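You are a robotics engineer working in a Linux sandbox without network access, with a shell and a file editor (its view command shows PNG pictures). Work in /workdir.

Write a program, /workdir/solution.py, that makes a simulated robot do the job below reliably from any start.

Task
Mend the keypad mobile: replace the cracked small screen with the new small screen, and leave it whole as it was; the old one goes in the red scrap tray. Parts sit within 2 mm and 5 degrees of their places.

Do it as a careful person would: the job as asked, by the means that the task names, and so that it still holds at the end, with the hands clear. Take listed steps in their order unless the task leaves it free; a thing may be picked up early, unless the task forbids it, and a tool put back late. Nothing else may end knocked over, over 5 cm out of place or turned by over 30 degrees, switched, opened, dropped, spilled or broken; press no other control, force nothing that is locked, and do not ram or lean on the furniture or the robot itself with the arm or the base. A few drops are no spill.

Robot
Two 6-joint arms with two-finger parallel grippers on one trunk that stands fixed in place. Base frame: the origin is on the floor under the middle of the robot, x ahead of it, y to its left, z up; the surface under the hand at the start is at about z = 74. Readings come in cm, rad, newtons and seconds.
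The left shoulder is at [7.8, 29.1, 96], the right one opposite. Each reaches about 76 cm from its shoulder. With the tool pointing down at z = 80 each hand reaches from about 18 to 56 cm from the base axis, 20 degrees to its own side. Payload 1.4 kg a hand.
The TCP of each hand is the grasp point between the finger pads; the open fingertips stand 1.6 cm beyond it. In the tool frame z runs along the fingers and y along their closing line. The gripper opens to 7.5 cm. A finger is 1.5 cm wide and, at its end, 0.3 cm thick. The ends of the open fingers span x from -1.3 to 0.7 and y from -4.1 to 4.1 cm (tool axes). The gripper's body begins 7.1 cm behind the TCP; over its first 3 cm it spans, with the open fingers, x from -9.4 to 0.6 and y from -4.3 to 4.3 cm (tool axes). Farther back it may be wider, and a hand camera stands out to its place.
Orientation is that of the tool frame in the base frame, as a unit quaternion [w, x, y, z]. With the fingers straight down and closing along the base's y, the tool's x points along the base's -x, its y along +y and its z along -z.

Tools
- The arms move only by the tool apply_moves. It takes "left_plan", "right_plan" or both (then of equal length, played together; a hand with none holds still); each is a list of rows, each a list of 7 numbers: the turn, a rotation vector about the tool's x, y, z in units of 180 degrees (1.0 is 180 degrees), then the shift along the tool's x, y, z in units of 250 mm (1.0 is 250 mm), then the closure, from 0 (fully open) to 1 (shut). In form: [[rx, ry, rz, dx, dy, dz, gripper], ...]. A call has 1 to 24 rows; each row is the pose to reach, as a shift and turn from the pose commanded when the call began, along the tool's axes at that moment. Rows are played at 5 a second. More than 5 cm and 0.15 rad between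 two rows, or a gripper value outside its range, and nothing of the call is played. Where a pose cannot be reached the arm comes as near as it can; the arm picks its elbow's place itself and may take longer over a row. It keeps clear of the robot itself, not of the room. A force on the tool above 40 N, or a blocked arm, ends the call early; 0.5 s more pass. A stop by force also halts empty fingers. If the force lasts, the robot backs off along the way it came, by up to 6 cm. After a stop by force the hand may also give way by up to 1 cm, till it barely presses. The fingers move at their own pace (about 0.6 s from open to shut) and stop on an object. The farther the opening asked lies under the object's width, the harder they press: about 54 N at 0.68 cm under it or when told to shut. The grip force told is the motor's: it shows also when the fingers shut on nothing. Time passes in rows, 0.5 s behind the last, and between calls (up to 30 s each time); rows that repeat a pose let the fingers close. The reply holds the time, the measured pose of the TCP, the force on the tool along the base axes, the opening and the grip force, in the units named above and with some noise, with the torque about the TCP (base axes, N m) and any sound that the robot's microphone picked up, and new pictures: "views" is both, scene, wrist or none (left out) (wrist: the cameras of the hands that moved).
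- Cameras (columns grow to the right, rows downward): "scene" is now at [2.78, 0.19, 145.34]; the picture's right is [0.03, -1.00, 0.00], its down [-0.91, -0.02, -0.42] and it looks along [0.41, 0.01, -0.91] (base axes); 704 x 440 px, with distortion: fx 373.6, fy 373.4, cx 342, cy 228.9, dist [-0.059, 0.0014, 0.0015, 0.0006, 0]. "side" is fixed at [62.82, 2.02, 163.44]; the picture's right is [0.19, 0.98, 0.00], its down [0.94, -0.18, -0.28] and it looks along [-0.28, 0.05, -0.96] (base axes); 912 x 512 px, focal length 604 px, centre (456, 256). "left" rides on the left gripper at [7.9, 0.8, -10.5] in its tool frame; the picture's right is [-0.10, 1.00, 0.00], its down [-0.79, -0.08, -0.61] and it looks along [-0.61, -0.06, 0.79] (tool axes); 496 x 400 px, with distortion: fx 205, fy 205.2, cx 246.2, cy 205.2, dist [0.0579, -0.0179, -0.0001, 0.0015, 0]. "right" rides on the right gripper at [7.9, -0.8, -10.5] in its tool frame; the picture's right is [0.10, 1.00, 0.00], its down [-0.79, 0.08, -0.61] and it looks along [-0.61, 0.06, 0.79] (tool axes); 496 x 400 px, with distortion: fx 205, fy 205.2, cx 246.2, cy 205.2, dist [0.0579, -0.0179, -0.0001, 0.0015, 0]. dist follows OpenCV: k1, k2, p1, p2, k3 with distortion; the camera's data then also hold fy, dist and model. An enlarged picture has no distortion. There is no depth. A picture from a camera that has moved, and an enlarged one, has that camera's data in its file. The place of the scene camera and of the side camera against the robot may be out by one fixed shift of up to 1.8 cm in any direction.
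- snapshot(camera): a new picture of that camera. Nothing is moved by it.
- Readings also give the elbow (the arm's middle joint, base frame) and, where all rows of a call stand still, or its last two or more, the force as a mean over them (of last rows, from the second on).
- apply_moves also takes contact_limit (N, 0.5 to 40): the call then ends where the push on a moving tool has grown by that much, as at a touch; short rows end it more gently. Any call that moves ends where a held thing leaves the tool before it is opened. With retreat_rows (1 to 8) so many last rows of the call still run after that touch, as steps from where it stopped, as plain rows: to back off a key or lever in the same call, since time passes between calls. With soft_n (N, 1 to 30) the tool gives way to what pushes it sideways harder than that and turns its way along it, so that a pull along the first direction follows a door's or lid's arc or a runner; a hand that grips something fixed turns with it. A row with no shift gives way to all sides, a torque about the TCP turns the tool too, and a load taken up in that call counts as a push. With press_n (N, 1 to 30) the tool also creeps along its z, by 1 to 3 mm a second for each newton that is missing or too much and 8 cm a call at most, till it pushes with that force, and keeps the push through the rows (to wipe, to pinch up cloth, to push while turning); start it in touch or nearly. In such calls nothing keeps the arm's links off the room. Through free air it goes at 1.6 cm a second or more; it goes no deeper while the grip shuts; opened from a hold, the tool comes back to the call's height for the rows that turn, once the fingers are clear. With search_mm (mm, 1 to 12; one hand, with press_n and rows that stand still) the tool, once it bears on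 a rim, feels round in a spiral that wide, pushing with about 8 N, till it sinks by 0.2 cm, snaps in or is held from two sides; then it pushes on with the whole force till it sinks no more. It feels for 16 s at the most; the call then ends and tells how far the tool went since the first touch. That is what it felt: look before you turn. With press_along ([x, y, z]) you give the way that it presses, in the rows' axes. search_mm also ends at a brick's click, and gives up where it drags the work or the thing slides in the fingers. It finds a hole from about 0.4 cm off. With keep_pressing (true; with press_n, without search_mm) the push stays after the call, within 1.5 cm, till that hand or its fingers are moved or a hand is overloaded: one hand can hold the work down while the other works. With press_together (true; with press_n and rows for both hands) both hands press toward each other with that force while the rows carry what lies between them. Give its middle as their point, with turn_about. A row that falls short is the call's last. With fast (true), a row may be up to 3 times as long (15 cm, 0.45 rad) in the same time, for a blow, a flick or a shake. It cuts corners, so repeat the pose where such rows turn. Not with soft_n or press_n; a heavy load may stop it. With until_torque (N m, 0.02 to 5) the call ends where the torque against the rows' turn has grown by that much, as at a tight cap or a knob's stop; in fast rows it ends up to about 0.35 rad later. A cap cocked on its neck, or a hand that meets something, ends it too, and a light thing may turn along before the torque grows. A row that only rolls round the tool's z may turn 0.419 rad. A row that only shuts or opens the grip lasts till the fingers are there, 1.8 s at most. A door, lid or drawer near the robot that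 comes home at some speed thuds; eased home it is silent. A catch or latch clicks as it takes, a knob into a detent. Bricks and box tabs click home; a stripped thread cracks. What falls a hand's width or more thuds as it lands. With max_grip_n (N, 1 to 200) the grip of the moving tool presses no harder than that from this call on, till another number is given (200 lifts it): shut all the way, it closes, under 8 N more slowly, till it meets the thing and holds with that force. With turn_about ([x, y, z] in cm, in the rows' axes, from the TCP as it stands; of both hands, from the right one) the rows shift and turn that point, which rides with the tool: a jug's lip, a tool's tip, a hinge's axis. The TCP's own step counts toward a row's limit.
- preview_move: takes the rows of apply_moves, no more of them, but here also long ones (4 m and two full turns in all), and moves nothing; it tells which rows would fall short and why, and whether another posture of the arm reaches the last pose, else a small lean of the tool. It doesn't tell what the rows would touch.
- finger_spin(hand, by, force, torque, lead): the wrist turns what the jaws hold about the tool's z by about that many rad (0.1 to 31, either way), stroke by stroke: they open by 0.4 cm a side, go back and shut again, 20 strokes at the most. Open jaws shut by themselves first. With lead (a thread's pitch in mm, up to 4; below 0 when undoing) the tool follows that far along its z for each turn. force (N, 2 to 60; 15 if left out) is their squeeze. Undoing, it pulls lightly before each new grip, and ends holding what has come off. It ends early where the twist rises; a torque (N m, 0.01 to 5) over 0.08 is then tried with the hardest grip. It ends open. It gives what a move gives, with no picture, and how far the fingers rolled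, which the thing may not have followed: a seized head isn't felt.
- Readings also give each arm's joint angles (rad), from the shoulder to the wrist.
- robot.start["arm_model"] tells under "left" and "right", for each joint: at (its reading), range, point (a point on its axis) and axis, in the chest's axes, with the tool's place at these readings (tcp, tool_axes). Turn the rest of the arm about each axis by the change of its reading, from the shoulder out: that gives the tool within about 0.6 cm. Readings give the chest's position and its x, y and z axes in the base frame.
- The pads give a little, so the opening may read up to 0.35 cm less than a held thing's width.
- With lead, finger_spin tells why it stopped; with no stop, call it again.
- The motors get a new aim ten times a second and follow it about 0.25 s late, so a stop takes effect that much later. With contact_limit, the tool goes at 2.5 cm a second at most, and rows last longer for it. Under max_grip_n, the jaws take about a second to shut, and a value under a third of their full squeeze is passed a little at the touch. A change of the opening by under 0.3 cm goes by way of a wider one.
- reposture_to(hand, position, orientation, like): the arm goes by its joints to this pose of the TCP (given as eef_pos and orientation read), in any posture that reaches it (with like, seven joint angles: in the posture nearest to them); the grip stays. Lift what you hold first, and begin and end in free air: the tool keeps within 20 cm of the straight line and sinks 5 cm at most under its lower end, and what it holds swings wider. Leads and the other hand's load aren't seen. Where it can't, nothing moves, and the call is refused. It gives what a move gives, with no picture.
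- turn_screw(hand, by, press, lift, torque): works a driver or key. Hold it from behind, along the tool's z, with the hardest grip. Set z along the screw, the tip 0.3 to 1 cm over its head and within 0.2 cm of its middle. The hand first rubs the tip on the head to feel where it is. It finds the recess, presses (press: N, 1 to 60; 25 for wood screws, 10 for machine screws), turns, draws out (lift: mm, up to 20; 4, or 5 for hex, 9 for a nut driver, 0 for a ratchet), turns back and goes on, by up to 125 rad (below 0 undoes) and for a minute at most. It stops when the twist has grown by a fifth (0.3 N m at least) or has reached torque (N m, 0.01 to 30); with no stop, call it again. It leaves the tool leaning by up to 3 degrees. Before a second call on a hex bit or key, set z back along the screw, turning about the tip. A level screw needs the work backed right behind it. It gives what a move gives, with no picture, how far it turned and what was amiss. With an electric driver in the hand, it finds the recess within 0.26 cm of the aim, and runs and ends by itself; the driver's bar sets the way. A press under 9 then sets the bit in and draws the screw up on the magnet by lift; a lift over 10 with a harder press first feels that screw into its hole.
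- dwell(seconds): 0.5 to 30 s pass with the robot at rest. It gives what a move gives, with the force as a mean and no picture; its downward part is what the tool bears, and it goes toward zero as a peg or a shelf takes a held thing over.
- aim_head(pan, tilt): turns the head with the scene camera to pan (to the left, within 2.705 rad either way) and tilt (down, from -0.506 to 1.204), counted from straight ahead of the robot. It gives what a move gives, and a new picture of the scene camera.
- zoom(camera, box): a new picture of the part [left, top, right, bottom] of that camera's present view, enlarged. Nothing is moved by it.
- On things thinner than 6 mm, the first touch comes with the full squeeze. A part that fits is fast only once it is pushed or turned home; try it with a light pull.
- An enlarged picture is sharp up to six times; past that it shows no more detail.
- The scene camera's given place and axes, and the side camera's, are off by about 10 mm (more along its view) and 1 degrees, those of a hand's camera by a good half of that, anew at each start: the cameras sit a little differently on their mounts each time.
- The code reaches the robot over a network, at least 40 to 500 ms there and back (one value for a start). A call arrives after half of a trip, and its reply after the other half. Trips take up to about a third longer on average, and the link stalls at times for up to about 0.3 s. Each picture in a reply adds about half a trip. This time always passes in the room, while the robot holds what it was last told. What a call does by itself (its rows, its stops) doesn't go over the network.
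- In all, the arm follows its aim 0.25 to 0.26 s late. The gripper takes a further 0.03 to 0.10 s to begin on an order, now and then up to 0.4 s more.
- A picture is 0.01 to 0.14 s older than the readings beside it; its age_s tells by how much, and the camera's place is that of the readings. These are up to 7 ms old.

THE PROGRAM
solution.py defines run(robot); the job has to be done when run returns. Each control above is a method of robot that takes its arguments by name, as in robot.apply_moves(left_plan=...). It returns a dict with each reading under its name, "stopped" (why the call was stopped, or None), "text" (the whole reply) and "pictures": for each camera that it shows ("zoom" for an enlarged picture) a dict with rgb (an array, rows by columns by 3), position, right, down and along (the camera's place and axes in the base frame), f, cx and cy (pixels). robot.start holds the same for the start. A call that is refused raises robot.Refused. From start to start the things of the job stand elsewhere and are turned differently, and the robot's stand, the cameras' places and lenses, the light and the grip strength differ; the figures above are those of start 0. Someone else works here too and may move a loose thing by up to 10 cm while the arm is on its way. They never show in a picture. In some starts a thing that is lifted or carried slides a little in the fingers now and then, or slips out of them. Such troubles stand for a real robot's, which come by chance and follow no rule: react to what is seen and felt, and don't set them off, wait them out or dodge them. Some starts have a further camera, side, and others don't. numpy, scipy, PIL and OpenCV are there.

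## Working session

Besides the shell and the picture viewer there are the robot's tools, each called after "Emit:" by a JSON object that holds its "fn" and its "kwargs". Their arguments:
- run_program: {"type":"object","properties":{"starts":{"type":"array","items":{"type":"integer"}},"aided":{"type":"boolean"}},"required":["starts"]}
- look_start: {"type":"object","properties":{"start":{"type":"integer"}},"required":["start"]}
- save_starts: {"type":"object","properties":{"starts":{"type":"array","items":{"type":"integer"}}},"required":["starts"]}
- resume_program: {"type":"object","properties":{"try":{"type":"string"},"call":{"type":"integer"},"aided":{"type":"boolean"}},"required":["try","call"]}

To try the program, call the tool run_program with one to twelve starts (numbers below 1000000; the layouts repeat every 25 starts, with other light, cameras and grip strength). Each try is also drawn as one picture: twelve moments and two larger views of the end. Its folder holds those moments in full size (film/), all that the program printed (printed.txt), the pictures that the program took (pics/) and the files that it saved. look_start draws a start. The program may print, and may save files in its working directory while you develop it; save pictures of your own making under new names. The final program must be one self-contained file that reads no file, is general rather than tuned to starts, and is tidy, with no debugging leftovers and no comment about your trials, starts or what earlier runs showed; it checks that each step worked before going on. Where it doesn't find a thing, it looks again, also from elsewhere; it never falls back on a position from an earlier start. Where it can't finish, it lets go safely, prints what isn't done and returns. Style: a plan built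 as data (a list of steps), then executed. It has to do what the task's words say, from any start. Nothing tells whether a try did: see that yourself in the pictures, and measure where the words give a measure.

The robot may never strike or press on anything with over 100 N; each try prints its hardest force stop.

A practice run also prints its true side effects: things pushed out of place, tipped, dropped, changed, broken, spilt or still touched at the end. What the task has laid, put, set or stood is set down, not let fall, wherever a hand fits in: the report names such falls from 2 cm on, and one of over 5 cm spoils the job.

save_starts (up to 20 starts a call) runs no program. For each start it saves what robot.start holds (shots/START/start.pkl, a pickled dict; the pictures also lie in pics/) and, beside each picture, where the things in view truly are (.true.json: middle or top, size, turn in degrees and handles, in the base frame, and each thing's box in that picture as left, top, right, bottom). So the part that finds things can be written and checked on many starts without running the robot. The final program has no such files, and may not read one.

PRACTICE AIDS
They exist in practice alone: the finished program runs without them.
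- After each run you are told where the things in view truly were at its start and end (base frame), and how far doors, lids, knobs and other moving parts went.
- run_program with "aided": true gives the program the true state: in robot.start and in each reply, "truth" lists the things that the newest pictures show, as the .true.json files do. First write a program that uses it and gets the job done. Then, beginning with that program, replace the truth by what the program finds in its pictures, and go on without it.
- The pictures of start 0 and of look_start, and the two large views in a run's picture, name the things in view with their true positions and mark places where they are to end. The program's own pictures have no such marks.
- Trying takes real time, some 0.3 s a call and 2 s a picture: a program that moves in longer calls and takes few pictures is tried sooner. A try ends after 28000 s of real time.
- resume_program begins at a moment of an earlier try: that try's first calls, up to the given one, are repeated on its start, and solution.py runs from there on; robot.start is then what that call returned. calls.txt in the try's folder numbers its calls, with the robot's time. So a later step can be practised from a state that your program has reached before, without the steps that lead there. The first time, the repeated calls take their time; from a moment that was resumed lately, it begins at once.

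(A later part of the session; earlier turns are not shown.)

View /workdir/runs/040_start438/film.png

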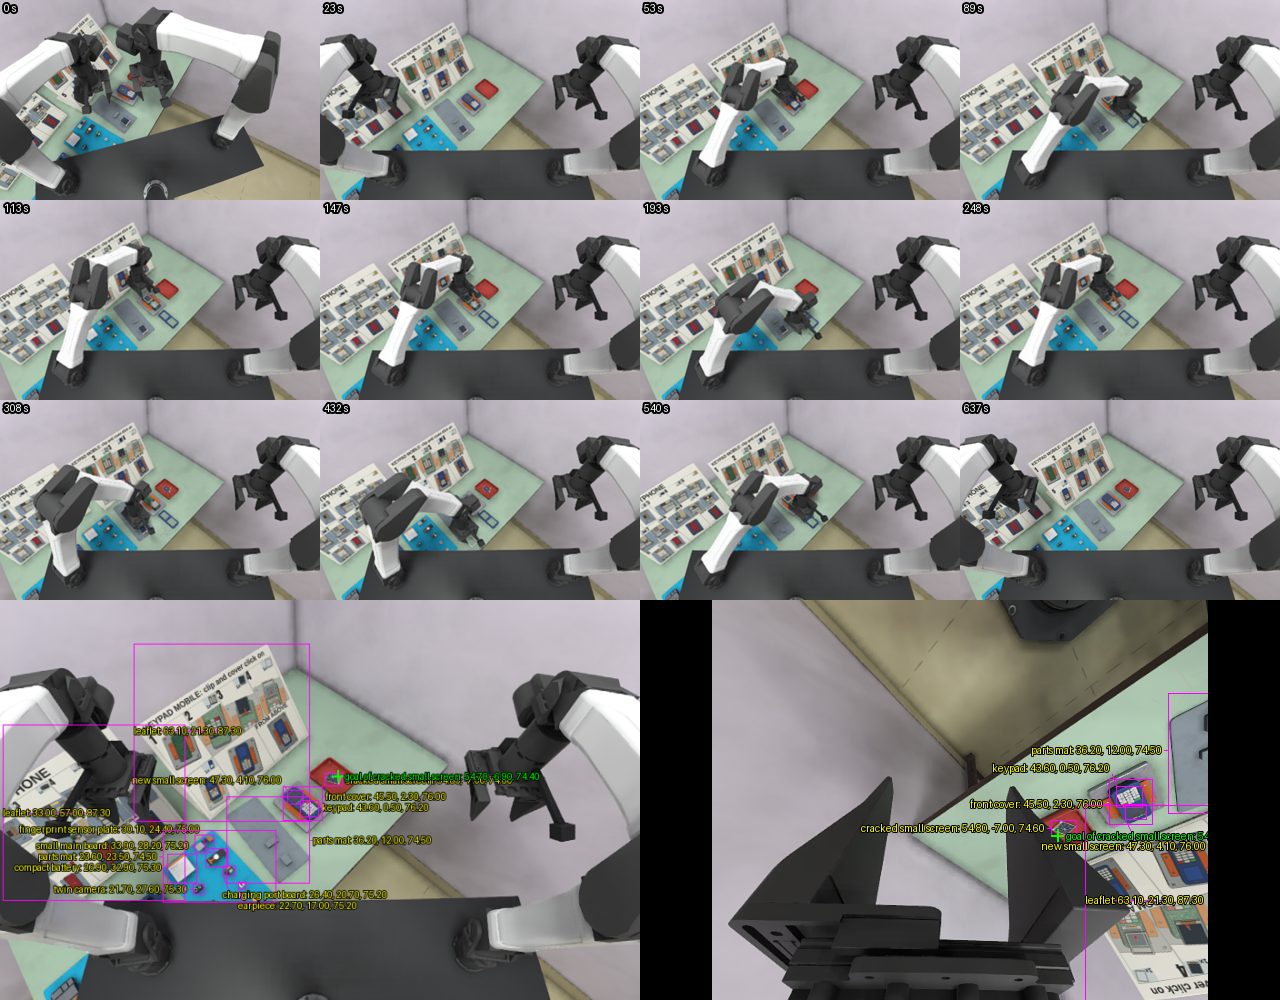

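Emit:
{"fn": "run_program", "kwargs": {"starts": [448,449,450,452,454,455,456,457,468,470,476,478]}}

```text
start 448: the program ran to its end; ended at 444 s after 260 calls; force stops 0; side effects: none; picture: runs/041_start448/film.png
truly, at the start (base frame, cm): keypad middle [43.6, 0.5, 76.2], turned -45.0 degrees; new small screen middle [36.0, 11.0, 75.2], turned -51.0 degrees; front cover middle [45.5, 2.3, 76.0], turned -45.0 degrees; cracked small screen middle [47.3, 4.2, 76.0], turned -45.0 degrees; scrap top [54.7, -6.9, 74.4], turned -45.0 degrees; earpiece middle [22.7, 17.0, 75.2], turned -42.0 degrees; vibration motor middle [19.2, 13.5, 75.2], turned -48.0 degrees; charging port board middle [26.4, 20.7, 75.2], turned -48.0 degrees; fingerprint sensor plate middle [30.1, 24.4, 75.0], turned -47.0 degrees; loudspeaker middle [17.8, 23.7, 75.2], turned -42.0 degrees; parts mat middle [23.6, 23.5, 74.5], turned -45.0 degrees; twin camera middle [21.7, 27.6, 75.3], turned -49.0 degrees; red scrap tray middle [54.7, -6.9, 75.1], turned -45.0 degrees; parts mat middle [42.8, 16.6, 74.5], turned -51.0 degrees; small main board middle [33.9, 28.2, 75.2], turned -43.0 degrees; compact battery middle [26.9, 32.9, 75.3], turned -47.0 degrees
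truly, at the end (base frame, cm): keypad middle [43.6, 0.5, 76.2], turned -45.0 degrees; new small screen middle [47.3, 4.2, 76.0], turned -45.0 degrees; screen clip middle [47.3, 4.2, 76.1], turned -45.0 degrees; front cover middle [45.5, 2.3, 76.0], turned -45.0 degrees; cracked small screen middle [54.7, -7.1, 74.6], turned -20.0 degrees; scrap top [54.6, -6.9, 74.4], turned -45.0 degrees; compact battery middle [26.9, 32.9, 75.3], turned -47.0 degrees; small main board middle [33.9, 28.2, 75.2], turned -43.0 degrees; twin camera middle [21.7, 27.6, 75.3], turned -49.0 degrees; fingerprint sensor plate middle [30.1, 24.4, 75.0], turned -47.0 degrees; parts mat middle [23.6, 23.5, 74.5], turned -45.0 degrees; charging port board middle [26.4, 20.7, 75.2], turned -48.0 degrees; loudspeaker middle [17.8, 23.7, 75.2], turned -42.0 degrees; leaflet middle [33.0, 57.0, 87.3], turned -45.0 degrees; earpiece middle [22.7, 17.0, 75.2], turned -42.0 degrees; vibration motor middle [19.2, 13.5, 75.2], turned -48.0 degrees

start 449: the program ran to its end; ended at 461 s after 266 calls; force stops 0; side effects: none; picture: runs/041_start449/film.png
truly, at the start (base frame, cm): keypad middle [43.6, 0.5, 76.2], turned -45.0 degrees; new small screen middle [29.1, 7.5, 75.2], turned -46.0 degrees; front cover middle [45.5, 2.3, 76.0], turned -45.0 degrees; cracked small screen middle [47.3, 4.2, 76.0], turned -45.0 degrees; scrap top [54.7, -6.9, 74.4], turned -45.0 degrees; parts mat middle [35.5, 13.5, 74.5], turned -46.0 degrees; earpiece middle [22.7, 17.0, 75.2], turned -42.0 degrees; charging port board middle [26.4, 20.7, 75.2], turned -48.0 degrees; vibration motor middle [19.2, 13.5, 75.2], turned -48.0 degrees; fingerprint sensor plate middle [30.1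, 24.4, 75.0], turned -47.0 degrees; parts mat middle [23.6, 23.5, 74.5], turned -45.0 degrees; small main board middle [33.9, 28.2, 75.2], turned -43.0 degrees; loudspeaker middle [17.8, 23.7, 75.2], turned -42.0 degrees; twin camera middle [21.7, 27.6, 75.3], turned -49.0 degrees; compact battery middle [26.9, 32.9, 75.3], turned -47.0 degrees; red scrap tray middle [54.7, -6.9, 75.1], turned -45.0 degrees
truly, at the end (base frame, cm): keypad middle [43.6, 0.5, 76.2], turned -45.0 degrees; new small screen middle [47.3, 4.2, 76.0], turned -45.0 degrees; screen clip middle [47.3, 4.2, 76.1], turned -45.0 degrees; front cover middle [45.5, 2.3, 76.0], turned -45.0 degrees; cracked small screen middle [54.1, -6.9, 74.6], turned -19.0 degrees; scrap top [54.8, -7.0, 74.4], turned -45.0 degrees; compact battery middle [26.9, 32.9, 75.3], turned -47.0 degrees; small main board middle [33.9, 28.2, 75.2], turned -43.0 degrees; twin camera middle [21.7, 27.6, 75.3], turned -49.0 degrees; leaflet middle [33.0, 57.0, 87.3], turned -45.0 degrees; fingerprint sensor plate middle [30.1, 24.4, 75.0], turned -47.0 degrees; parts mat middle [23.6, 23.5, 74.5], turned -45.0 degrees; charging port board middle [26.4, 20.7, 75.2], turned -48.0 degrees; loudspeaker middle [17.8, 23.7, 75.2], turned -42.0 degrees; earpiece middle [22.7, 17.0, 75.2], turned -42.0 degrees; vibration motor middle [19.2, 13.5, 75.2], turned -48.0 degrees

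start 450: the program ran to its end; ended at 518 s after 264 calls; force stops 0; side effects: none; picture: runs/041_start450/film.png
truly, at the start (base frame, cm): keypad middle [36.6, 7.6, 76.2], turned -45.0 degrees; new small screen middle [20.9, 10.1, 75.2], turned -41.0 degrees; front cover middle [38.4, 9.4, 76.0], turned -45.0 degrees; cracked small screen middle [40.2, 11.2, 76.0], turned -45.0 degrees; scrap top [47.6, 0.2, 74.4], turned -45.0 degrees; parts mat middle [26.7, 16.7, 74.5], turned -41.0 degrees; fingerprint sensor plate middle [23.0, 31.5, 75.0], turned -47.0 degrees; charging port board middle [19.3, 27.8, 75.2], turned -48.0 degrees; small main board middle [26.8, 35.3, 75.2], turned -43.0 degrees; parts mat middle [16.5, 30.6, 74.5], turned -45.0 degrees; red scrap tray middle [47.6, 0.2, 75.1], turned -45.0 degrees; compact battery middle [19.9, 39.9, 75.3], turned -47.0 degrees; leaflet middle [63.7, 30.4, 87.3], turned -41.0 degrees; leaflet middle [25.9, 64.1, 87.3], turned -45.0 degrees
truly, at the end (base frame, cm): keypad middle [36.6, 7.6, 76.2], turned -45.0 degrees; new small screen middle [40.2, 11.2, 76.0], turned -45.0 degrees; screen clip middle [40.2, 11.2, 76.1], turned -45.0 degrees; front cover middle [38.4, 9.4, 76.0], turned -45.0 degrees; cracked small screen middle [47.7, 0.2, 74.6], turned -20.0 degrees; scrap top [47.6, 0.2, 74.4], turned -45.0 degrees; small main board middle [26.8, 35.3, 75.2], turned -43.0 degrees; fingerprint sensor plate middle [23.0, 31.5, 75.0], turned -47.0 degrees; compact battery middle [19.9, 39.9, 75.3], turned -47.0 degrees; charging port board middle [19.3, 27.8, 75.2], turned -48.0 degrees; parts mat middle [16.5, 30.6, 74.5], turned -45.0 degrees; leaflet middle [25.9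, 64.1, 87.3], turned -45.0 degrees; parts mat middle [26.7, 16.7, 74.5], turned -41.0 degrees; leaflet middle [63.7, 30.4, 87.3], turned -41.0 degrees

start 452: the program ran to its end; ended at 522 s after 255 calls; force stops 0; side effects: none; picture: runs/041_start452/film.png
truly, at the start (base frame, cm): keypad middle [40.1, 4.0, 76.2], turned -45.0 degrees; new small screen middle [22.8, 3.7, 75.2], turned -36.0 degrees; front cover middle [41.9, 5.9, 76.0], turned -45.0 degrees; cracked small screen middle [43.8, 7.7, 76.0], turned -45.0 degrees; scrap top [51.1, -3.3, 74.4], turned -45.0 degrees; fingerprint sensor plate middle [26.5, 27.9, 75.0], turned -47.0 degrees; parts mat middle [28.1, 10.8, 74.5], turned -36.0 degrees; charging port board middle [22.8, 24.2, 75.2], turned -48.0 degrees; small main board middle [30.3, 31.7, 75.2], turned -43.0 degrees; earpiece middle [19.2, 20.6, 75.2], turned -42.0 degrees; parts mat middle [20.0, 27.1, 74.5], turned -45.0 degrees; twin camera middle [18.2, 31.2, 75.3], turned -49.0 degrees; compact battery middle [23.4, 36.4, 75.3], turned -47.0 degrees; leaflet middle [63.6, 30.6, 87.3], turned -50.0 degrees; red scrap tray middle [51.1, -3.3, 75.1], turned -45.0 degrees; leaflet middle [29.5, 60.6, 87.3], turned -45.0 degrees
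truly, at the end (base frame, cm): keypad middle [40.1, 4.0, 76.2], turned -45.0 degrees; new small screen middle [43.8, 7.7, 76.0], turned -45.0 degrees; screen clip middle [43.8, 7.7, 76.1], turned -45.0 degrees; front cover middle [41.9, 5.9, 76.0], turned -45.0 degrees; cracked small screen middle [51.3, -3.5, 74.6], turned -19.0 degrees; scrap top [51.2, -3.4, 74.4], turned -45.0 degrees; compact battery middle [23.4, 36.4, 75.3], turned -47.0 degrees; small main board middle [30.3, 31.7, 75.2], turned -43.0 degrees; fingerprint sensor plate middle [26.5, 27.9, 75.0], turned -47.0 degrees; twin camera middle [18.2, 31.2, 75.3], turned -49.0 degrees; charging port board middle [22.8, 24.2, 75.2], turned -48.0 degrees; parts mat middle [20.0, 27.1, 74.5], turned -45.0 degrees; earpiece middle [19.2, 20.6, 75.2], turned -42.0 degrees; leaflet middle [29.5, 60.6, 87.3], turned -45.0 degrees; parts mat middle [28.1, 10.8, 74.5], turned -36.0 degrees; leaflet middle [63.6, 30.6, 87.3], turned -50.0 degrees

start 454: the program ran to its end; ended at 420 s after 256 calls; force stops 0; side effects: none; picture: runs/041_start454/film.png
truly, at the start (base frame, cm): keypad middle [43.6, 0.5, 76.2], turned -45.0 degrees; new small screen middle [31.8, 7.0, 75.2], turned -41.0 degrees; front cover middle [45.5, 2.3, 76.0], turned -45.0 degrees; cracked small screen middle [47.3, 4.2, 76.0], turned -45.0 degrees; scrap top [54.7, -6.9, 74.4], turned -45.0 degrees; earpiece middle [22.7, 17.0, 75.2], turned -42.0 degrees; charging port board middle [26.4, 20.7, 75.2], turned -48.0 degrees; parts mat middle [37.6, 13.6, 74.5], turned -41.0 degrees; vibration motor middle [19.2, 13.5, 75.2], turned -48.0 degrees; fingerprint sensor plate middle [30.1, 24.4, 75.0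], turned -47.0 degrees; parts mat middle [23.6, 23.5, 74.5], turned -45.0 degrees; small main board middle [33.9, 28.2, 75.2], turned -43.0 degrees; loudspeaker middle [17.8, 23.7, 75.2], turned -42.0 degrees; twin camera middle [21.7, 27.6, 75.3], turned -49.0 degrees; compact battery middle [26.9, 32.9, 75.3], turned -47.0 degrees; red scrap tray middle [54.7, -6.9, 75.1], turned -45.0 degrees
truly, at the end (base frame, cm): keypad middle [43.6, 0.5, 76.2], turned -45.0 degrees; new small screen middle [47.3, 4.2, 76.0], turned -45.0 degrees; screen clip middle [47.3, 4.2, 76.1], turned -45.0 degrees; front cover middle [45.5, 2.3, 76.0], turned -45.0 degrees; cracked small screen middle [54.8, -7.0, 74.6], turned -20.0 degrees; scrap top [54.7, -6.9, 74.4], turned -45.0 degrees; compact battery middle [26.9, 32.9, 75.3], turned -47.0 degrees; twin camera middle [21.7, 27.6, 75.3], turned -49.0 degrees; small main board middle [33.9, 28.2, 75.2], turned -43.0 degrees; fingerprint sensor plate middle [30.1, 24.4, 75.0], turned -47.0 degrees; parts mat middle [23.6, 23.5, 74.5], turned -45.0 degrees; charging port board middle [26.4, 20.7, 75.2], turned -48.0 degrees; loudspeaker middle [17.8, 23.7, 75.2], turned -42.0 degrees; leaflet middle [33.0, 57.0, 87.3], turned -45.0 degrees; earpiece middle [22.7, 17.0, 75.2], turned -42.0 degrees; vibration motor middle [19.2, 13.5, 75.2], turned -48.0 degrees

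start 455: the program ran to its end; ended at 411 s after 263 calls; force stops 0; side effects: none; picture: runs/041_start455/film.png
truly, at the start (base frame, cm): keypad middle [47.2, 4.0, 76.2], turned -45.0 degrees; new small screen middle [33.1, 8.6, 75.2], turned -39.0 degrees; front cover middle [49.0, 5.9, 76.0], turned -45.0 degrees; cracked small screen middle [50.8, 7.7, 76.0], turned -45.0 degrees; scrap top [58.2, -3.3, 74.4], turned -45.0 degrees; charging port board middle [29.9, 24.2, 75.2], turned -48.0 degrees; earpiece middle [26.2, 20.6, 75.2], turned -42.0 degrees; fingerprint sensor plate middle [33.6, 27.9, 75.0], turned -47.0 degrees; parts mat middle [38.6, 15.5, 74.5], turned -39.0 degrees; vibration motor middle [22.7, 17.0, 75.2], turned -48.0 degrees; parts mat middle [27.1, 27.1, 74.5], turned -45.0 degrees; small main board middle [37.4, 31.7, 75.2], turned -43.0 degrees; twin camera middle [25.3, 31.2, 75.3], turned -49.0 degrees; loudspeaker middle [21.3, 27.2, 75.2], turned -42.0 degrees; compact battery middle [30.5, 36.4, 75.3], turned -47.0 degrees; red scrap tray middle [58.2, -3.3, 75.1], turned -45.0 degrees
truly, at the end (base frame, cm): keypad middle [47.2, 4.0, 76.2], turned -45.0 degrees; new small screen middle [50.8, 7.7, 76.0], turned -45.0 degrees; screen clip middle [50.8, 7.7, 76.1], turned -45.0 degrees; front cover middle [49.0, 5.9, 76.0], turned -45.0 degrees; cracked small screen middle [58.5, -3.4, 74.6], turned -45.0 degrees; scrap top [58.3, -3.4, 74.4], turned -45.0 degrees; compact battery middle [30.5, 36.4, 75.3], turned -47.0 degrees; twin camera middle [25.3, 31.2, 75.3], turned -49.0 degrees; fingerprint sensor plate middle [33.6, 27.9, 75.0], turned -47.0 degrees; small main board middle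 [37.4, 31.7, 75.2], turned -43.0 degrees; parts mat middle [27.1, 27.1, 74.5], turned -45.0 degrees; charging port board middle [29.9, 24.2, 75.2], turned -48.0 degrees; loudspeaker middle [21.3, 27.2, 75.2], turned -42.0 degrees; earpiece middle [26.2, 20.6, 75.2], turned -42.0 degrees; vibration motor middle [22.7, 17.0, 75.2], turned -48.0 degrees; leaflet middle [36.5, 60.6, 87.3], turned -45.0 degrees

start 456: the program ran to its end; ended at 428 s after 261 calls; force stops 0; side effects: none; picture: runs/041_start456/film.png
truly, at the start (base frame, cm): keypad middle [47.2, 4.0, 76.2], turned -45.0 degrees; new small screen middle [33.3, 9.2, 75.2], turned -40.0 degrees; front cover middle [49.0, 5.9, 76.0], turned -45.0 degrees; cracked small screen middle [50.8, 7.7, 76.0], turned -45.0 degrees; scrap top [58.2, -3.3, 74.4], turned -45.0 degrees; earpiece middle [26.2, 20.6, 75.2], turned -42.0 degrees; vibration motor middle [22.7, 17.0, 75.2], turned -48.0 degrees; charging port board middle [29.9, 24.3, 75.2], turned -48.0 degrees; parts mat middle [39.0, 16.0, 74.5], turned -40.0 degrees; fingerprint sensor plate middle [33.6, 27.9, 75.0], turned -47.0 degrees; parts mat middle [27.1, 27.1, 74.5], turned -45.0 degrees; loudspeaker middle [21.3, 27.2, 75.2], turned -42.0 degrees; slotted speaker mesh middle [17.3, 23.3, 75.1], turned -45.0 degrees; twin camera middle [25.2, 31.2, 75.3], turned -49.0 degrees; small main board middle [37.4, 31.7, 75.2], turned -43.0 degrees; compact battery middle [30.5, 36.4, 75.3], turned -47.0 degrees
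truly, at the end (base frame, cm): keypad middle [47.2, 4.0, 76.2], turned -45.0 degrees; new small screen middle [50.9, 7.7, 76.0], turned -45.0 degrees; screen clip middle [50.8, 7.7, 76.1], turned -45.0 degrees; front cover middle [49.0, 5.9, 76.0], turned -45.0 degrees; cracked small screen middle [57.4, -3.3, 74.6], turned -45.0 degrees; scrap top [58.2, -3.3, 74.4], turned -45.0 degrees; compact battery middle [30.5, 36.4, 75.3], turned -47.0 degrees; twin camera middle [25.2, 31.2, 75.3], turned -49.0 degrees; fingerprint sensor plate middle [33.6, 27.9, 75.0], turned -47.0 degrees; loudspeaker middle [21.3, 27.2, 75.2], turned -42.0 degrees; parts mat middle [27.1, 27.1, 74.5], turned -45.0 degrees; small main board middle [37.4, 31.7, 75.2], turned -43.0 degrees; charging port board middle [29.9, 24.3, 75.2], turned -48.0 degrees; earpiece middle [26.2, 20.6, 75.2], turned -42.0 degrees; slotted speaker mesh middle [17.3, 23.3, 75.1], turned -45.0 degrees; vibration motor middle [22.7, 17.0, 75.2], turned -48.0 degrees

start 457: the program ran to its end; ended at 538 s after 272 calls; force stops 0; side effects: none; picture: runs/041_start457/film.png
truly, at the start (base frame, cm): keypad middle [46.2, -5.5, 76.2], turned -90.0 degrees; new small screen middle [34.0, 7.3, 75.2], turned -85.0 degrees; front cover middle [48.8, -5.5, 76.0], turned -90.0 degrees; cracked small screen middle [51.4, -5.5, 76.0], turned -90.0 degrees; scrap top [48.8, -18.5, 74.4], turned -90.0 degrees; red scrap tray middle [48.8, -18.5, 75.1], turned -90.0 degrees; parts mat middle [42.7, 8.1, 74.5], turned -85.0 degrees; vibration motor middle [38.1, 21.0, 75.2], turned -93.0 degrees; earpiece middle [43.1, 21.0, 75.2], turned -87.0 degrees; slotted speaker mesh middle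 [38.7, 29.2, 75.1], turned -90.0 degrees; charging port board middle [48.3, 21.0, 75.2], turned -93.0 degrees; loudspeaker middle [44.3, 29.2, 75.2], turned -87.0 degrees; parts mat middle [48.3, 25.0, 74.5], turned -90.0 degrees; fingerprint sensor plate middle [53.5, 21.0, 75.0], turned -92.0 degrees; twin camera middle [49.9, 29.2, 75.3], turned -94.0 degrees; leaflet middle [74.8, -15.4, 87.3], turned -96.0 degrees
truly, at the end (base frame, cm): keypad middle [46.2, -5.5, 76.2], turned -90.0 degrees; new small screen middle [51.4, -5.5, 76.0], turned -90.0 degrees; screen clip middle [51.4, -5.5, 76.1], turned -90.0 degrees; front cover middle [48.8, -5.5, 76.0], turned -90.0 degrees; cracked small screen middle [48.9, -18.6, 74.6], turned -90.0 degrees; scrap top [48.8, -18.5, 74.4], turned -90.0 degrees; slotted speaker mesh middle [38.7, 29.2, 75.1], turned -90.0 degrees; vibration motor middle [38.1, 21.0, 75.2], turned -93.0 degrees; loudspeaker middle [44.3, 29.2, 75.2], turned -87.0 degrees; earpiece middle [43.1, 21.0, 75.2], turned -87.0 degrees; twin camera middle [49.9, 29.2, 75.3], turned -94.0 degrees; parts mat middle [48.3, 25.0, 74.5], turned -90.0 degrees; charging port board middle [48.3, 21.0, 75.2], turned -93.0 degrees; red scrap tray middle [48.8, -18.5, 75.1], turned -90.0 degrees; fingerprint sensor plate middle [53.5, 21.0, 75.0], turned -92.0 degrees; compact battery middle [57.3, 29.2, 75.3], turned -92.0 degrees

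start 468: the program ran to its end; ended at 513 s after 305 calls; force stops 0; side effects: none; picture: runs/041_start468/film.png
truly, at the start (base frame, cm): keypad middle [47.2, 4.0, 76.2], turned -45.0 degrees; new small screen middle [31.6, 8.2, 75.2], turned -43.0 degrees; front cover middle [49.0, 5.9, 76.0], turned -45.0 degrees; cracked small screen middle [50.8, 7.7, 76.0], turned -45.0 degrees; scrap top [58.2, -3.3, 74.4], turned -45.0 degrees; earpiece middle [26.2, 20.6, 75.2], turned -42.0 degrees; vibration motor middle [22.7, 17.0, 75.2], turned -48.0 degrees; parts mat middle [37.6, 14.6, 74.5], turned -43.0 degrees; charging port board middle [29.9, 24.3, 75.2], turned -48.0 degrees; fingerprint sensor plate middle [33.6, 27.9, 75.0], turned -47.0 degrees; parts mat middle [27.1, 27.1, 74.5], turned -45.0 degrees; slotted speaker mesh middle [17.3, 23.3, 75.1], turned -45.0 degrees; loudspeaker middle [21.3, 27.2, 75.2], turned -42.0 degrees; twin camera middle [25.2, 31.2, 75.3], turned -49.0 degrees; small main board middle [37.4, 31.7, 75.2], turned -43.0 degrees; compact battery middle [30.5, 36.4, 75.3], turned -47.0 degrees
truly, at the end (base frame, cm): keypad middle [47.2, 4.0, 76.2], turned -45.0 degrees; new small screen middle [50.9, 7.7, 76.0], turned -45.0 degrees; screen clip middle [50.8, 7.7, 76.1], turned -45.0 degrees; front cover middle [49.0, 5.9, 76.0], turned -45.0 degrees; cracked small screen middle [57.5, -3.4, 74.6], turned -45.0 degrees; scrap top [58.3, -3.3, 74.4], turned -45.0 degrees; twin camera middle [25.2, 31.2, 75.3], turned -49.0 degrees; compact battery middle [30.5, 36.4, 75.3], turned -47.0 degrees; loudspeaker middle [21.3, 27.2, 75.2], turned -42.0 degrees; parts mat middle [27.1, 27.1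, 74.5], turned -45.0 degrees; fingerprint sensor plate middle [33.6, 27.9, 75.0], turned -47.0 degrees; charging port board middle [29.9, 24.3, 75.2], turned -48.0 degrees; small main board middle [37.4, 31.7, 75.2], turned -43.0 degrees; earpiece middle [26.2, 20.6, 75.2], turned -42.0 degrees; slotted speaker mesh middle [17.3, 23.3, 75.1], turned -45.0 degrees; vibration motor middle [22.7, 17.0, 75.2], turned -48.0 degrees
Trouble: stopped in row 1 (left hand): the held thing left the tool; the commanded pose is now the measured one

start 470: the program ran to its end; ended at 465 s after 268 calls; force stops 0; side effects: none; picture: runs/041_start470/film.png
truly, at the start (base frame, cm): keypad middle [40.1, 4.0, 76.2], turned -45.0 degrees; new small screen middle [25.3, 8.9, 75.2], turned -47.0 degrees; front cover middle [41.9, 5.9, 76.0], turned -45.0 degrees; cracked small screen middle [43.8, 7.7, 76.0], turned -45.0 degrees; scrap top [51.1, -3.3, 74.4], turned -45.0 degrees; parts mat middle [31.7, 14.9, 74.5], turned -47.0 degrees; charging port board middle [22.8, 24.2, 75.2], turned -48.0 degrees; earpiece middle [19.2, 20.6, 75.2], turned -42.0 degrees; fingerprint sensor plate middle [26.5, 27.9, 75.0], turned -47.0 degrees; vibration motor middle [15.6, 17.0, 75.2], turned -48.0 degrees; small main board middle [30.3, 31.7, 75.2], turned -43.0 degrees; parts mat middle [20.0, 27.1, 74.5], turned -45.0 degrees; red scrap tray middle [51.1, -3.3, 75.1], turned -45.0 degrees; twin camera middle [18.2, 31.2, 75.3], turned -49.0 degrees; compact battery middle [23.4, 36.4, 75.3], turned -47.0 degrees; leaflet middle [64.9, 27.3, 87.3], turned -47.0 degrees
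truly, at the end (base frame, cm): keypad middle [40.1, 4.0, 76.2], turned -45.0 degrees; new small screen middle [43.8, 7.7, 76.0], turned -45.0 degrees; screen clip middle [43.8, 7.7, 76.1], turned -45.0 degrees; front cover middle [41.9, 5.9, 76.0], turned -45.0 degrees; cracked small screen middle [51.1, -3.4, 74.6], turned -45.0 degrees; scrap top [51.0, -3.3, 74.4], turned -45.0 degrees; small main board middle [30.3, 31.7, 75.2], turned -43.0 degrees; compact battery middle [23.4, 36.4, 75.3], turned -47.0 degrees; fingerprint sensor plate middle [26.5, 27.9, 75.0], turned -47.0 degrees; twin camera middle [18.2, 31.2, 75.3], turned -49.0 degrees; charging port board middle [22.8, 24.2, 75.2], turned -48.0 degrees; parts mat middle [20.0, 27.1, 74.5], turned -45.0 degrees; earpiece middle [19.2, 20.6, 75.2], turned -42.0 degrees; leaflet middle [29.5, 60.6, 87.3], turned -45.0 degrees; parts mat middle [31.7, 14.9, 74.5], turned -47.0 degrees; leaflet middle [64.9, 27.3, 87.3], turned -47.0 degrees

start 476: the program ran to its end; ended at 566 s after 293 calls; force stops 0; side effects: none; picture: runs/041_start476/film.png
truly, at the start (base frame, cm): keypad middle [47.2, 4.0, 76.2], turned -45.0 degrees; new small screen middle [31.4, 8.8, 75.2], turned -52.0 degrees; front cover middle [49.0, 5.9, 76.0], turned -45.0 degrees; cracked small screen middle [50.8, 7.7, 76.0], turned -45.0 degrees; scrap top [58.2, -3.3, 74.4], turned -45.0 degrees; charging port board middle [29.9, 24.2, 75.2], turned -48.0 degrees; earpiece middle [26.2, 20.6, 75.2], turned -42.0 degrees; parts mat middle [38.3, 14.2, 74.5], turned -52.0 degrees; fingerprint sensor plate middle [33.6, 27.9, 75.0], turned -47.0 degrees; vibration motor middle [22.7, 17.0, 75.2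], turned -48.0 degrees; parts mat middle [27.1, 27.1, 74.5], turned -45.0 degrees; small main board middle [37.4, 31.7, 75.2], turned -43.0 degrees; twin camera middle [25.3, 31.2, 75.3], turned -49.0 degrees; loudspeaker middle [21.3, 27.2, 75.2], turned -42.0 degrees; compact battery middle [30.5, 36.4, 75.3], turned -47.0 degrees; slotted speaker mesh middle [17.3, 23.3, 75.1], turned -45.0 degrees
truly, at the end (base frame, cm): keypad middle [47.2, 4.0, 76.2], turned -45.0 degrees; new small screen middle [50.8, 7.7, 76.0], turned -45.0 degrees; screen clip middle [50.8, 7.7, 76.1], turned -45.0 degrees; front cover middle [49.0, 5.9, 76.0], turned -45.0 degrees; cracked small screen middle [57.4, -3.4, 74.6], turned -46.0 degrees; scrap top [58.1, -3.2, 74.4], turned -45.0 degrees; twin camera middle [25.3, 31.2, 75.3], turned -49.0 degrees; compact battery middle [30.5, 36.4, 75.3], turned -47.0 degrees; fingerprint sensor plate middle [33.6, 27.9, 75.0], turned -47.0 degrees; loudspeaker middle [21.3, 27.2, 75.2], turned -42.0 degrees; parts mat middle [27.1, 27.1, 74.5], turned -45.0 degrees; charging port board middle [29.9, 24.2, 75.2], turned -48.0 degrees; small main board middle [37.4, 31.7, 75.2], turned -43.0 degrees; earpiece middle [26.2, 20.6, 75.2], turned -42.0 degrees; vibration motor middle [22.7, 17.0, 75.2], turned -48.0 degrees; leaflet middle [36.5, 60.6, 87.3], turned -45.0 degrees

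start 478: the program ran to its end; ended at 510 s after 265 calls; force stops 0; side effects: none; picture: runs/041_start478/film.png
truly, at the start (base frame, cm): keypad middle [43.6, 0.5, 76.2], turned -45.0 degrees; new small screen middle [29.5, 3.9, 75.2], turned -44.0 degrees; front cover middle [45.5, 2.3, 76.0], turned -45.0 degrees; cracked small screen middle [47.3, 4.2, 76.0], turned -45.0 degrees; scrap top [54.7, -6.9, 74.4], turned -45.0 degrees; fingerprint sensor plate middle [30.1, 24.4, 75.0], turned -47.0 degrees; charging port board middle [26.4, 20.7, 75.2], turned -48.0 degrees; small main board middle [33.9, 28.2, 75.2], turned -43.0 degrees; parts mat middle [35.6, 10.2, 74.5], turned -44.0 degrees; earpiece middle [22.7, 17.0, 75.2], turned -42.0 degrees; parts mat middle [23.6, 23.5, 74.5], turned -45.0 degrees; twin camera middle [21.7, 27.6, 75.3], turned -49.0 degrees; compact battery middle [26.9, 32.9, 75.3], turned -47.0 degrees; vibration motor middle [19.2, 13.5, 75.2], turned -48.0 degrees; loudspeaker middle [17.8, 23.7, 75.2], turned -42.0 degrees; red scrap tray middle [54.7, -6.9, 75.1], turned -45.0 degrees
truly, at the end (base frame, cm): keypad middle [43.6, 0.5, 76.2], turned -45.0 degrees; new small screen middle [47.3, 4.1, 76.0], turned -45.0 degrees; screen clip middle [47.3, 4.2, 76.1], turned -45.0 degrees; front cover middle [45.5, 2.3, 76.0], turned -45.0 degrees; cracked small screen middle [54.8, -7.0, 74.6], turned -20.0 degrees; scrap top [54.7, -6.9, 74.4], turned -45.0 degrees; compact battery middle [26.9, 32.9, 75.3], turned -47.0 degrees; small main board middle [33.9, 28.2, 75.2], turned -43.0 degrees; fingerprint sensor plate middle [30.1, 24.4, 75.0], turned -47.0 degrees; twin camera middle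 [21.7, 27.6, 75.3], turned -49.0 degrees; charging port board middle [26.4, 20.7, 75.2], turned -48.0 degrees; parts mat middle [23.6, 23.5, 74.5], turned -45.0 degrees; loudspeaker middle [17.8, 23.7, 75.2], turned -42.0 degrees; leaflet middle [33.0, 57.0, 87.3], turned -45.0 degrees; earpiece middle [22.7, 17.0, 75.2], turned -42.0 degrees; vibration motor middle [19.2, 13.5, 75.2], turned -48.0 degrees
```

```bash
cd /workdir; for d in runs/041_*; do [ -s $d/printed.txt ] && { echo "== $d"; cat $d/printed.txt; }; done; cmp solution.py final_040.py && echo same; grep -n -i "stop\|aim_head" runs/041_start468/calls.txt | head; ls runs/041_start468/pics | tr '\n' ' ' | head -c 3000; echo; cat sr.py
```

```text
== runs/041_start468
Trouble: stopped in row 1 (left hand): the held thing left the tool; the commanded pose is now the measured one
same
3:3 3.7 s aim_head
176:176 276.0 s aim_head
000_left.json 000_left.png 000_right.json 000_right.png 000_scene.json 000_scene.png 000_side.json 000_side.png 003_scene.json 003_scene.png 004_zoom.json 004_zoom.png 005_zoom.json 005_zoom.png 006_zoom.json 006_zoom.png 008_zoom.json 008_zoom.png 011_zoom.json 011_zoom.png 014_zoom.json 014_zoom.png 016_zoom.json 016_zoom.png 017_zoom.json 017_zoom.png 018_zoom.json 018_zoom.png 020_zoom.json 020_zoom.png 021_zoom.json 021_zoom.png 026_zoom.json 026_zoom.png 031_zoom.json 031_zoom.png 035_zoom.json 035_zoom.png 044_zoom.json 044_zoom.png 048_zoom.json 048_zoom.png 068_zoom.json 068_zoom.png 072_zoom.json 072_zoom.png 077_zoom.json 077_zoom.png 081_zoom.json 081_zoom.png 086_zoom.json 086_zoom.png 092_zoom.json 092_zoom.png 097_zoom.json 097_zoom.png 116_zoom.json 116_zoom.png 120_zoom.json 120_zoom.png 124_zoom.json 124_zoom.png 128_zoom.json 128_zoom.png 133_zoom.json 133_zoom.png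 145_zoom.json 145_zoom.png 148_zoom.json 148_zoom.png 152_zoom.json 152_zoom.png 174_zoom.json 174_zoom.png 176_zoom.json 176_zoom.png 180_zoom.json 180_zoom.png 184_zoom.json 184_zoom.png 187_zoom.json 187_zoom.png 192_zoom.json 192_zoom.png 201_zoom.json 201_zoom.png 209_scene.json 209_scene.png 210_zoom.json 210_zoom.png 211_zoom.json 211_zoom.png 212_zoom.json 212_zoom.png 213_zoom.json 213_zoom.png 214_zoom.json 214_zoom.png 217_zoom.json 217_zoom.png 219_zoom.json 219_zoom.png 224_zoom.json 224_zoom.png 226_zoom.json 226_zoom.png 230_zoom.json 230_zoom.png 234_zoom.json 234_zoom.png 244_zoom.json 244_zoom.png 248_zoom.json 248_zoom.png 250_zoom.json 250_zoom.png 255_zoom.json 255_zoom.png 264_zoom.json 264_zoom.png 267_zoom.json 267_zoom.png 271_zoom.json 271_zoom.png 274_zoom.json 274_zoom.png 279_zoom.json 279_zoom.png 284_zoom.json 284_zoom.png 287_zoom.json 287_zoom.png 290_zoom.json 290_zoom.png 293_zoom.json 293_zoom.png 303_zoom.json 303_zoom.png 306_zoom.json 306_zoom.png 310_zoom.json 310_zoom.png 313_zoom.json 313_zoom.png 317_zoom.json 317_zoom.png 326_zoom.json 326_zoom.png 329_zoom.json 329_zoom.png 331_zoom.json 331_zoom.png 335_zoom.json 335_zoom.png 346_zoom.json 346_zoom.png 
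exec(open('/workdir/d.py').read())
n,k=int(sys.argv[1]),float(sys.argv[2])
sheet([showrec(pk(a.split(':')[0],int(i)),k) for a in sys.argv[3:] for i in a.split(':')[1].split(',')],n)
```

View /workdir/runs/041_start468/film.png

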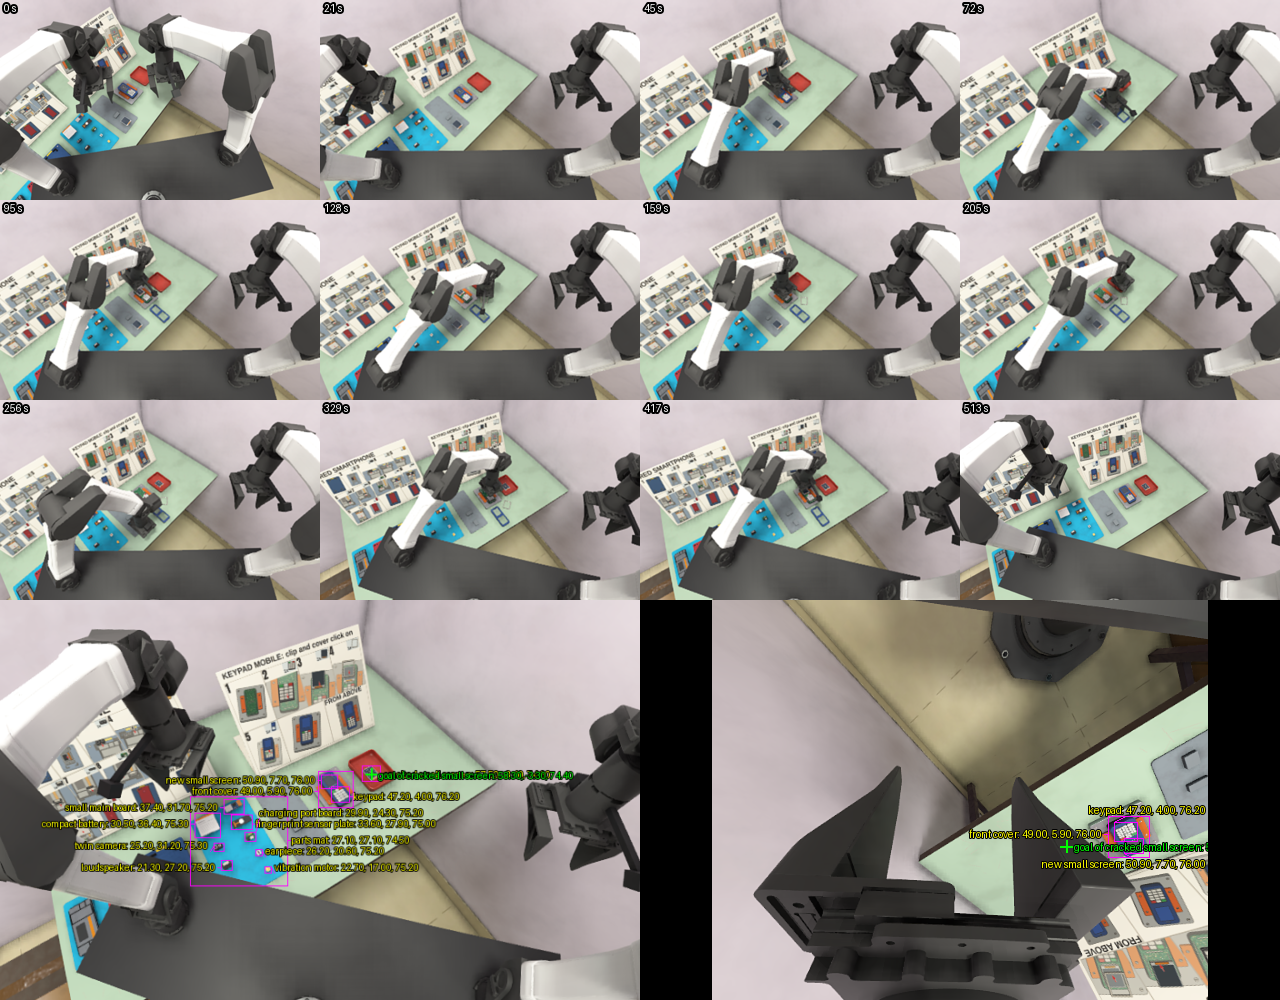

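```bash
cd /workdir; python3 - <<'EOF'
from PIL import Image, ImageDraw
ns=[192,201,211,219,224,226,230,244]
S=Image.new('RGB',(4*372,2*300))
for i,n in enumerate(ns):
    im=Image.open(f'runs/041_start468/pics/{n}_zoom.png').convert('RGB'); im.thumbnail((372,300))
    ImageDraw.Draw(im).text((4,4),str(n),fill='yellow')
    S.paste(im,(i%4*372,i//4*300))
S.save('v/slip468.png')
EOF
```

```text
(no output)
```

View /workdir/v/slip468.png

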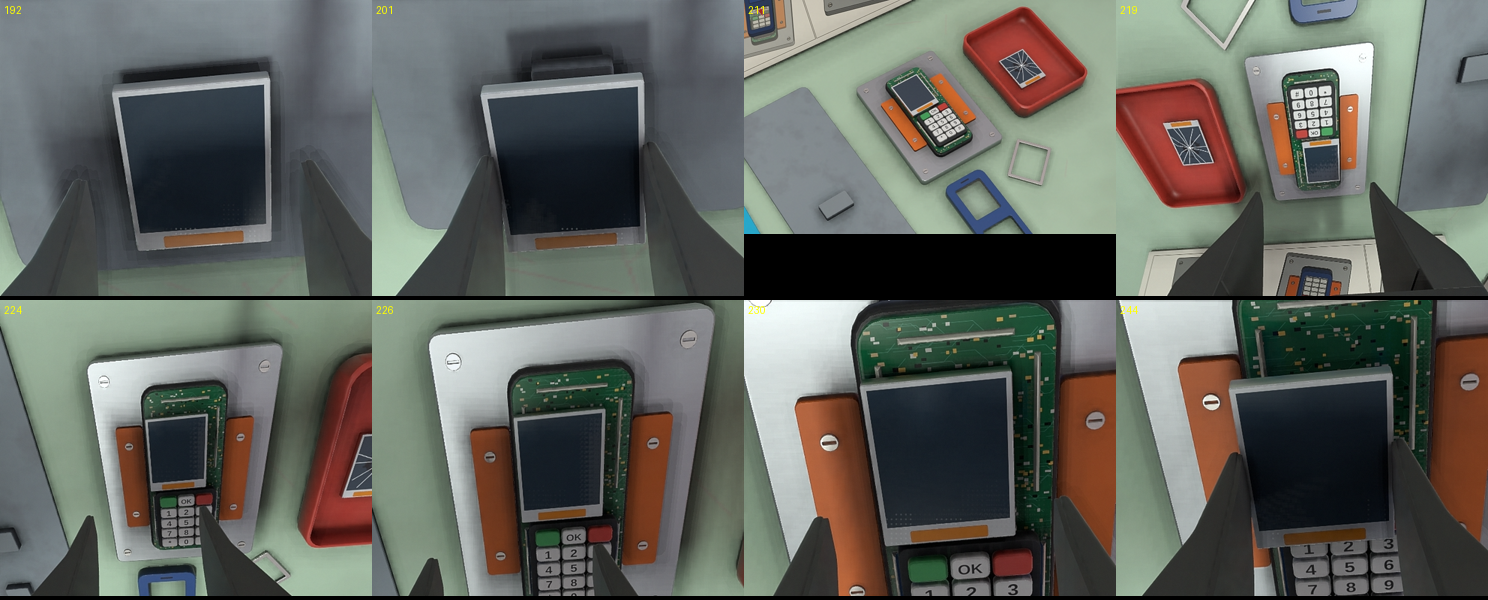

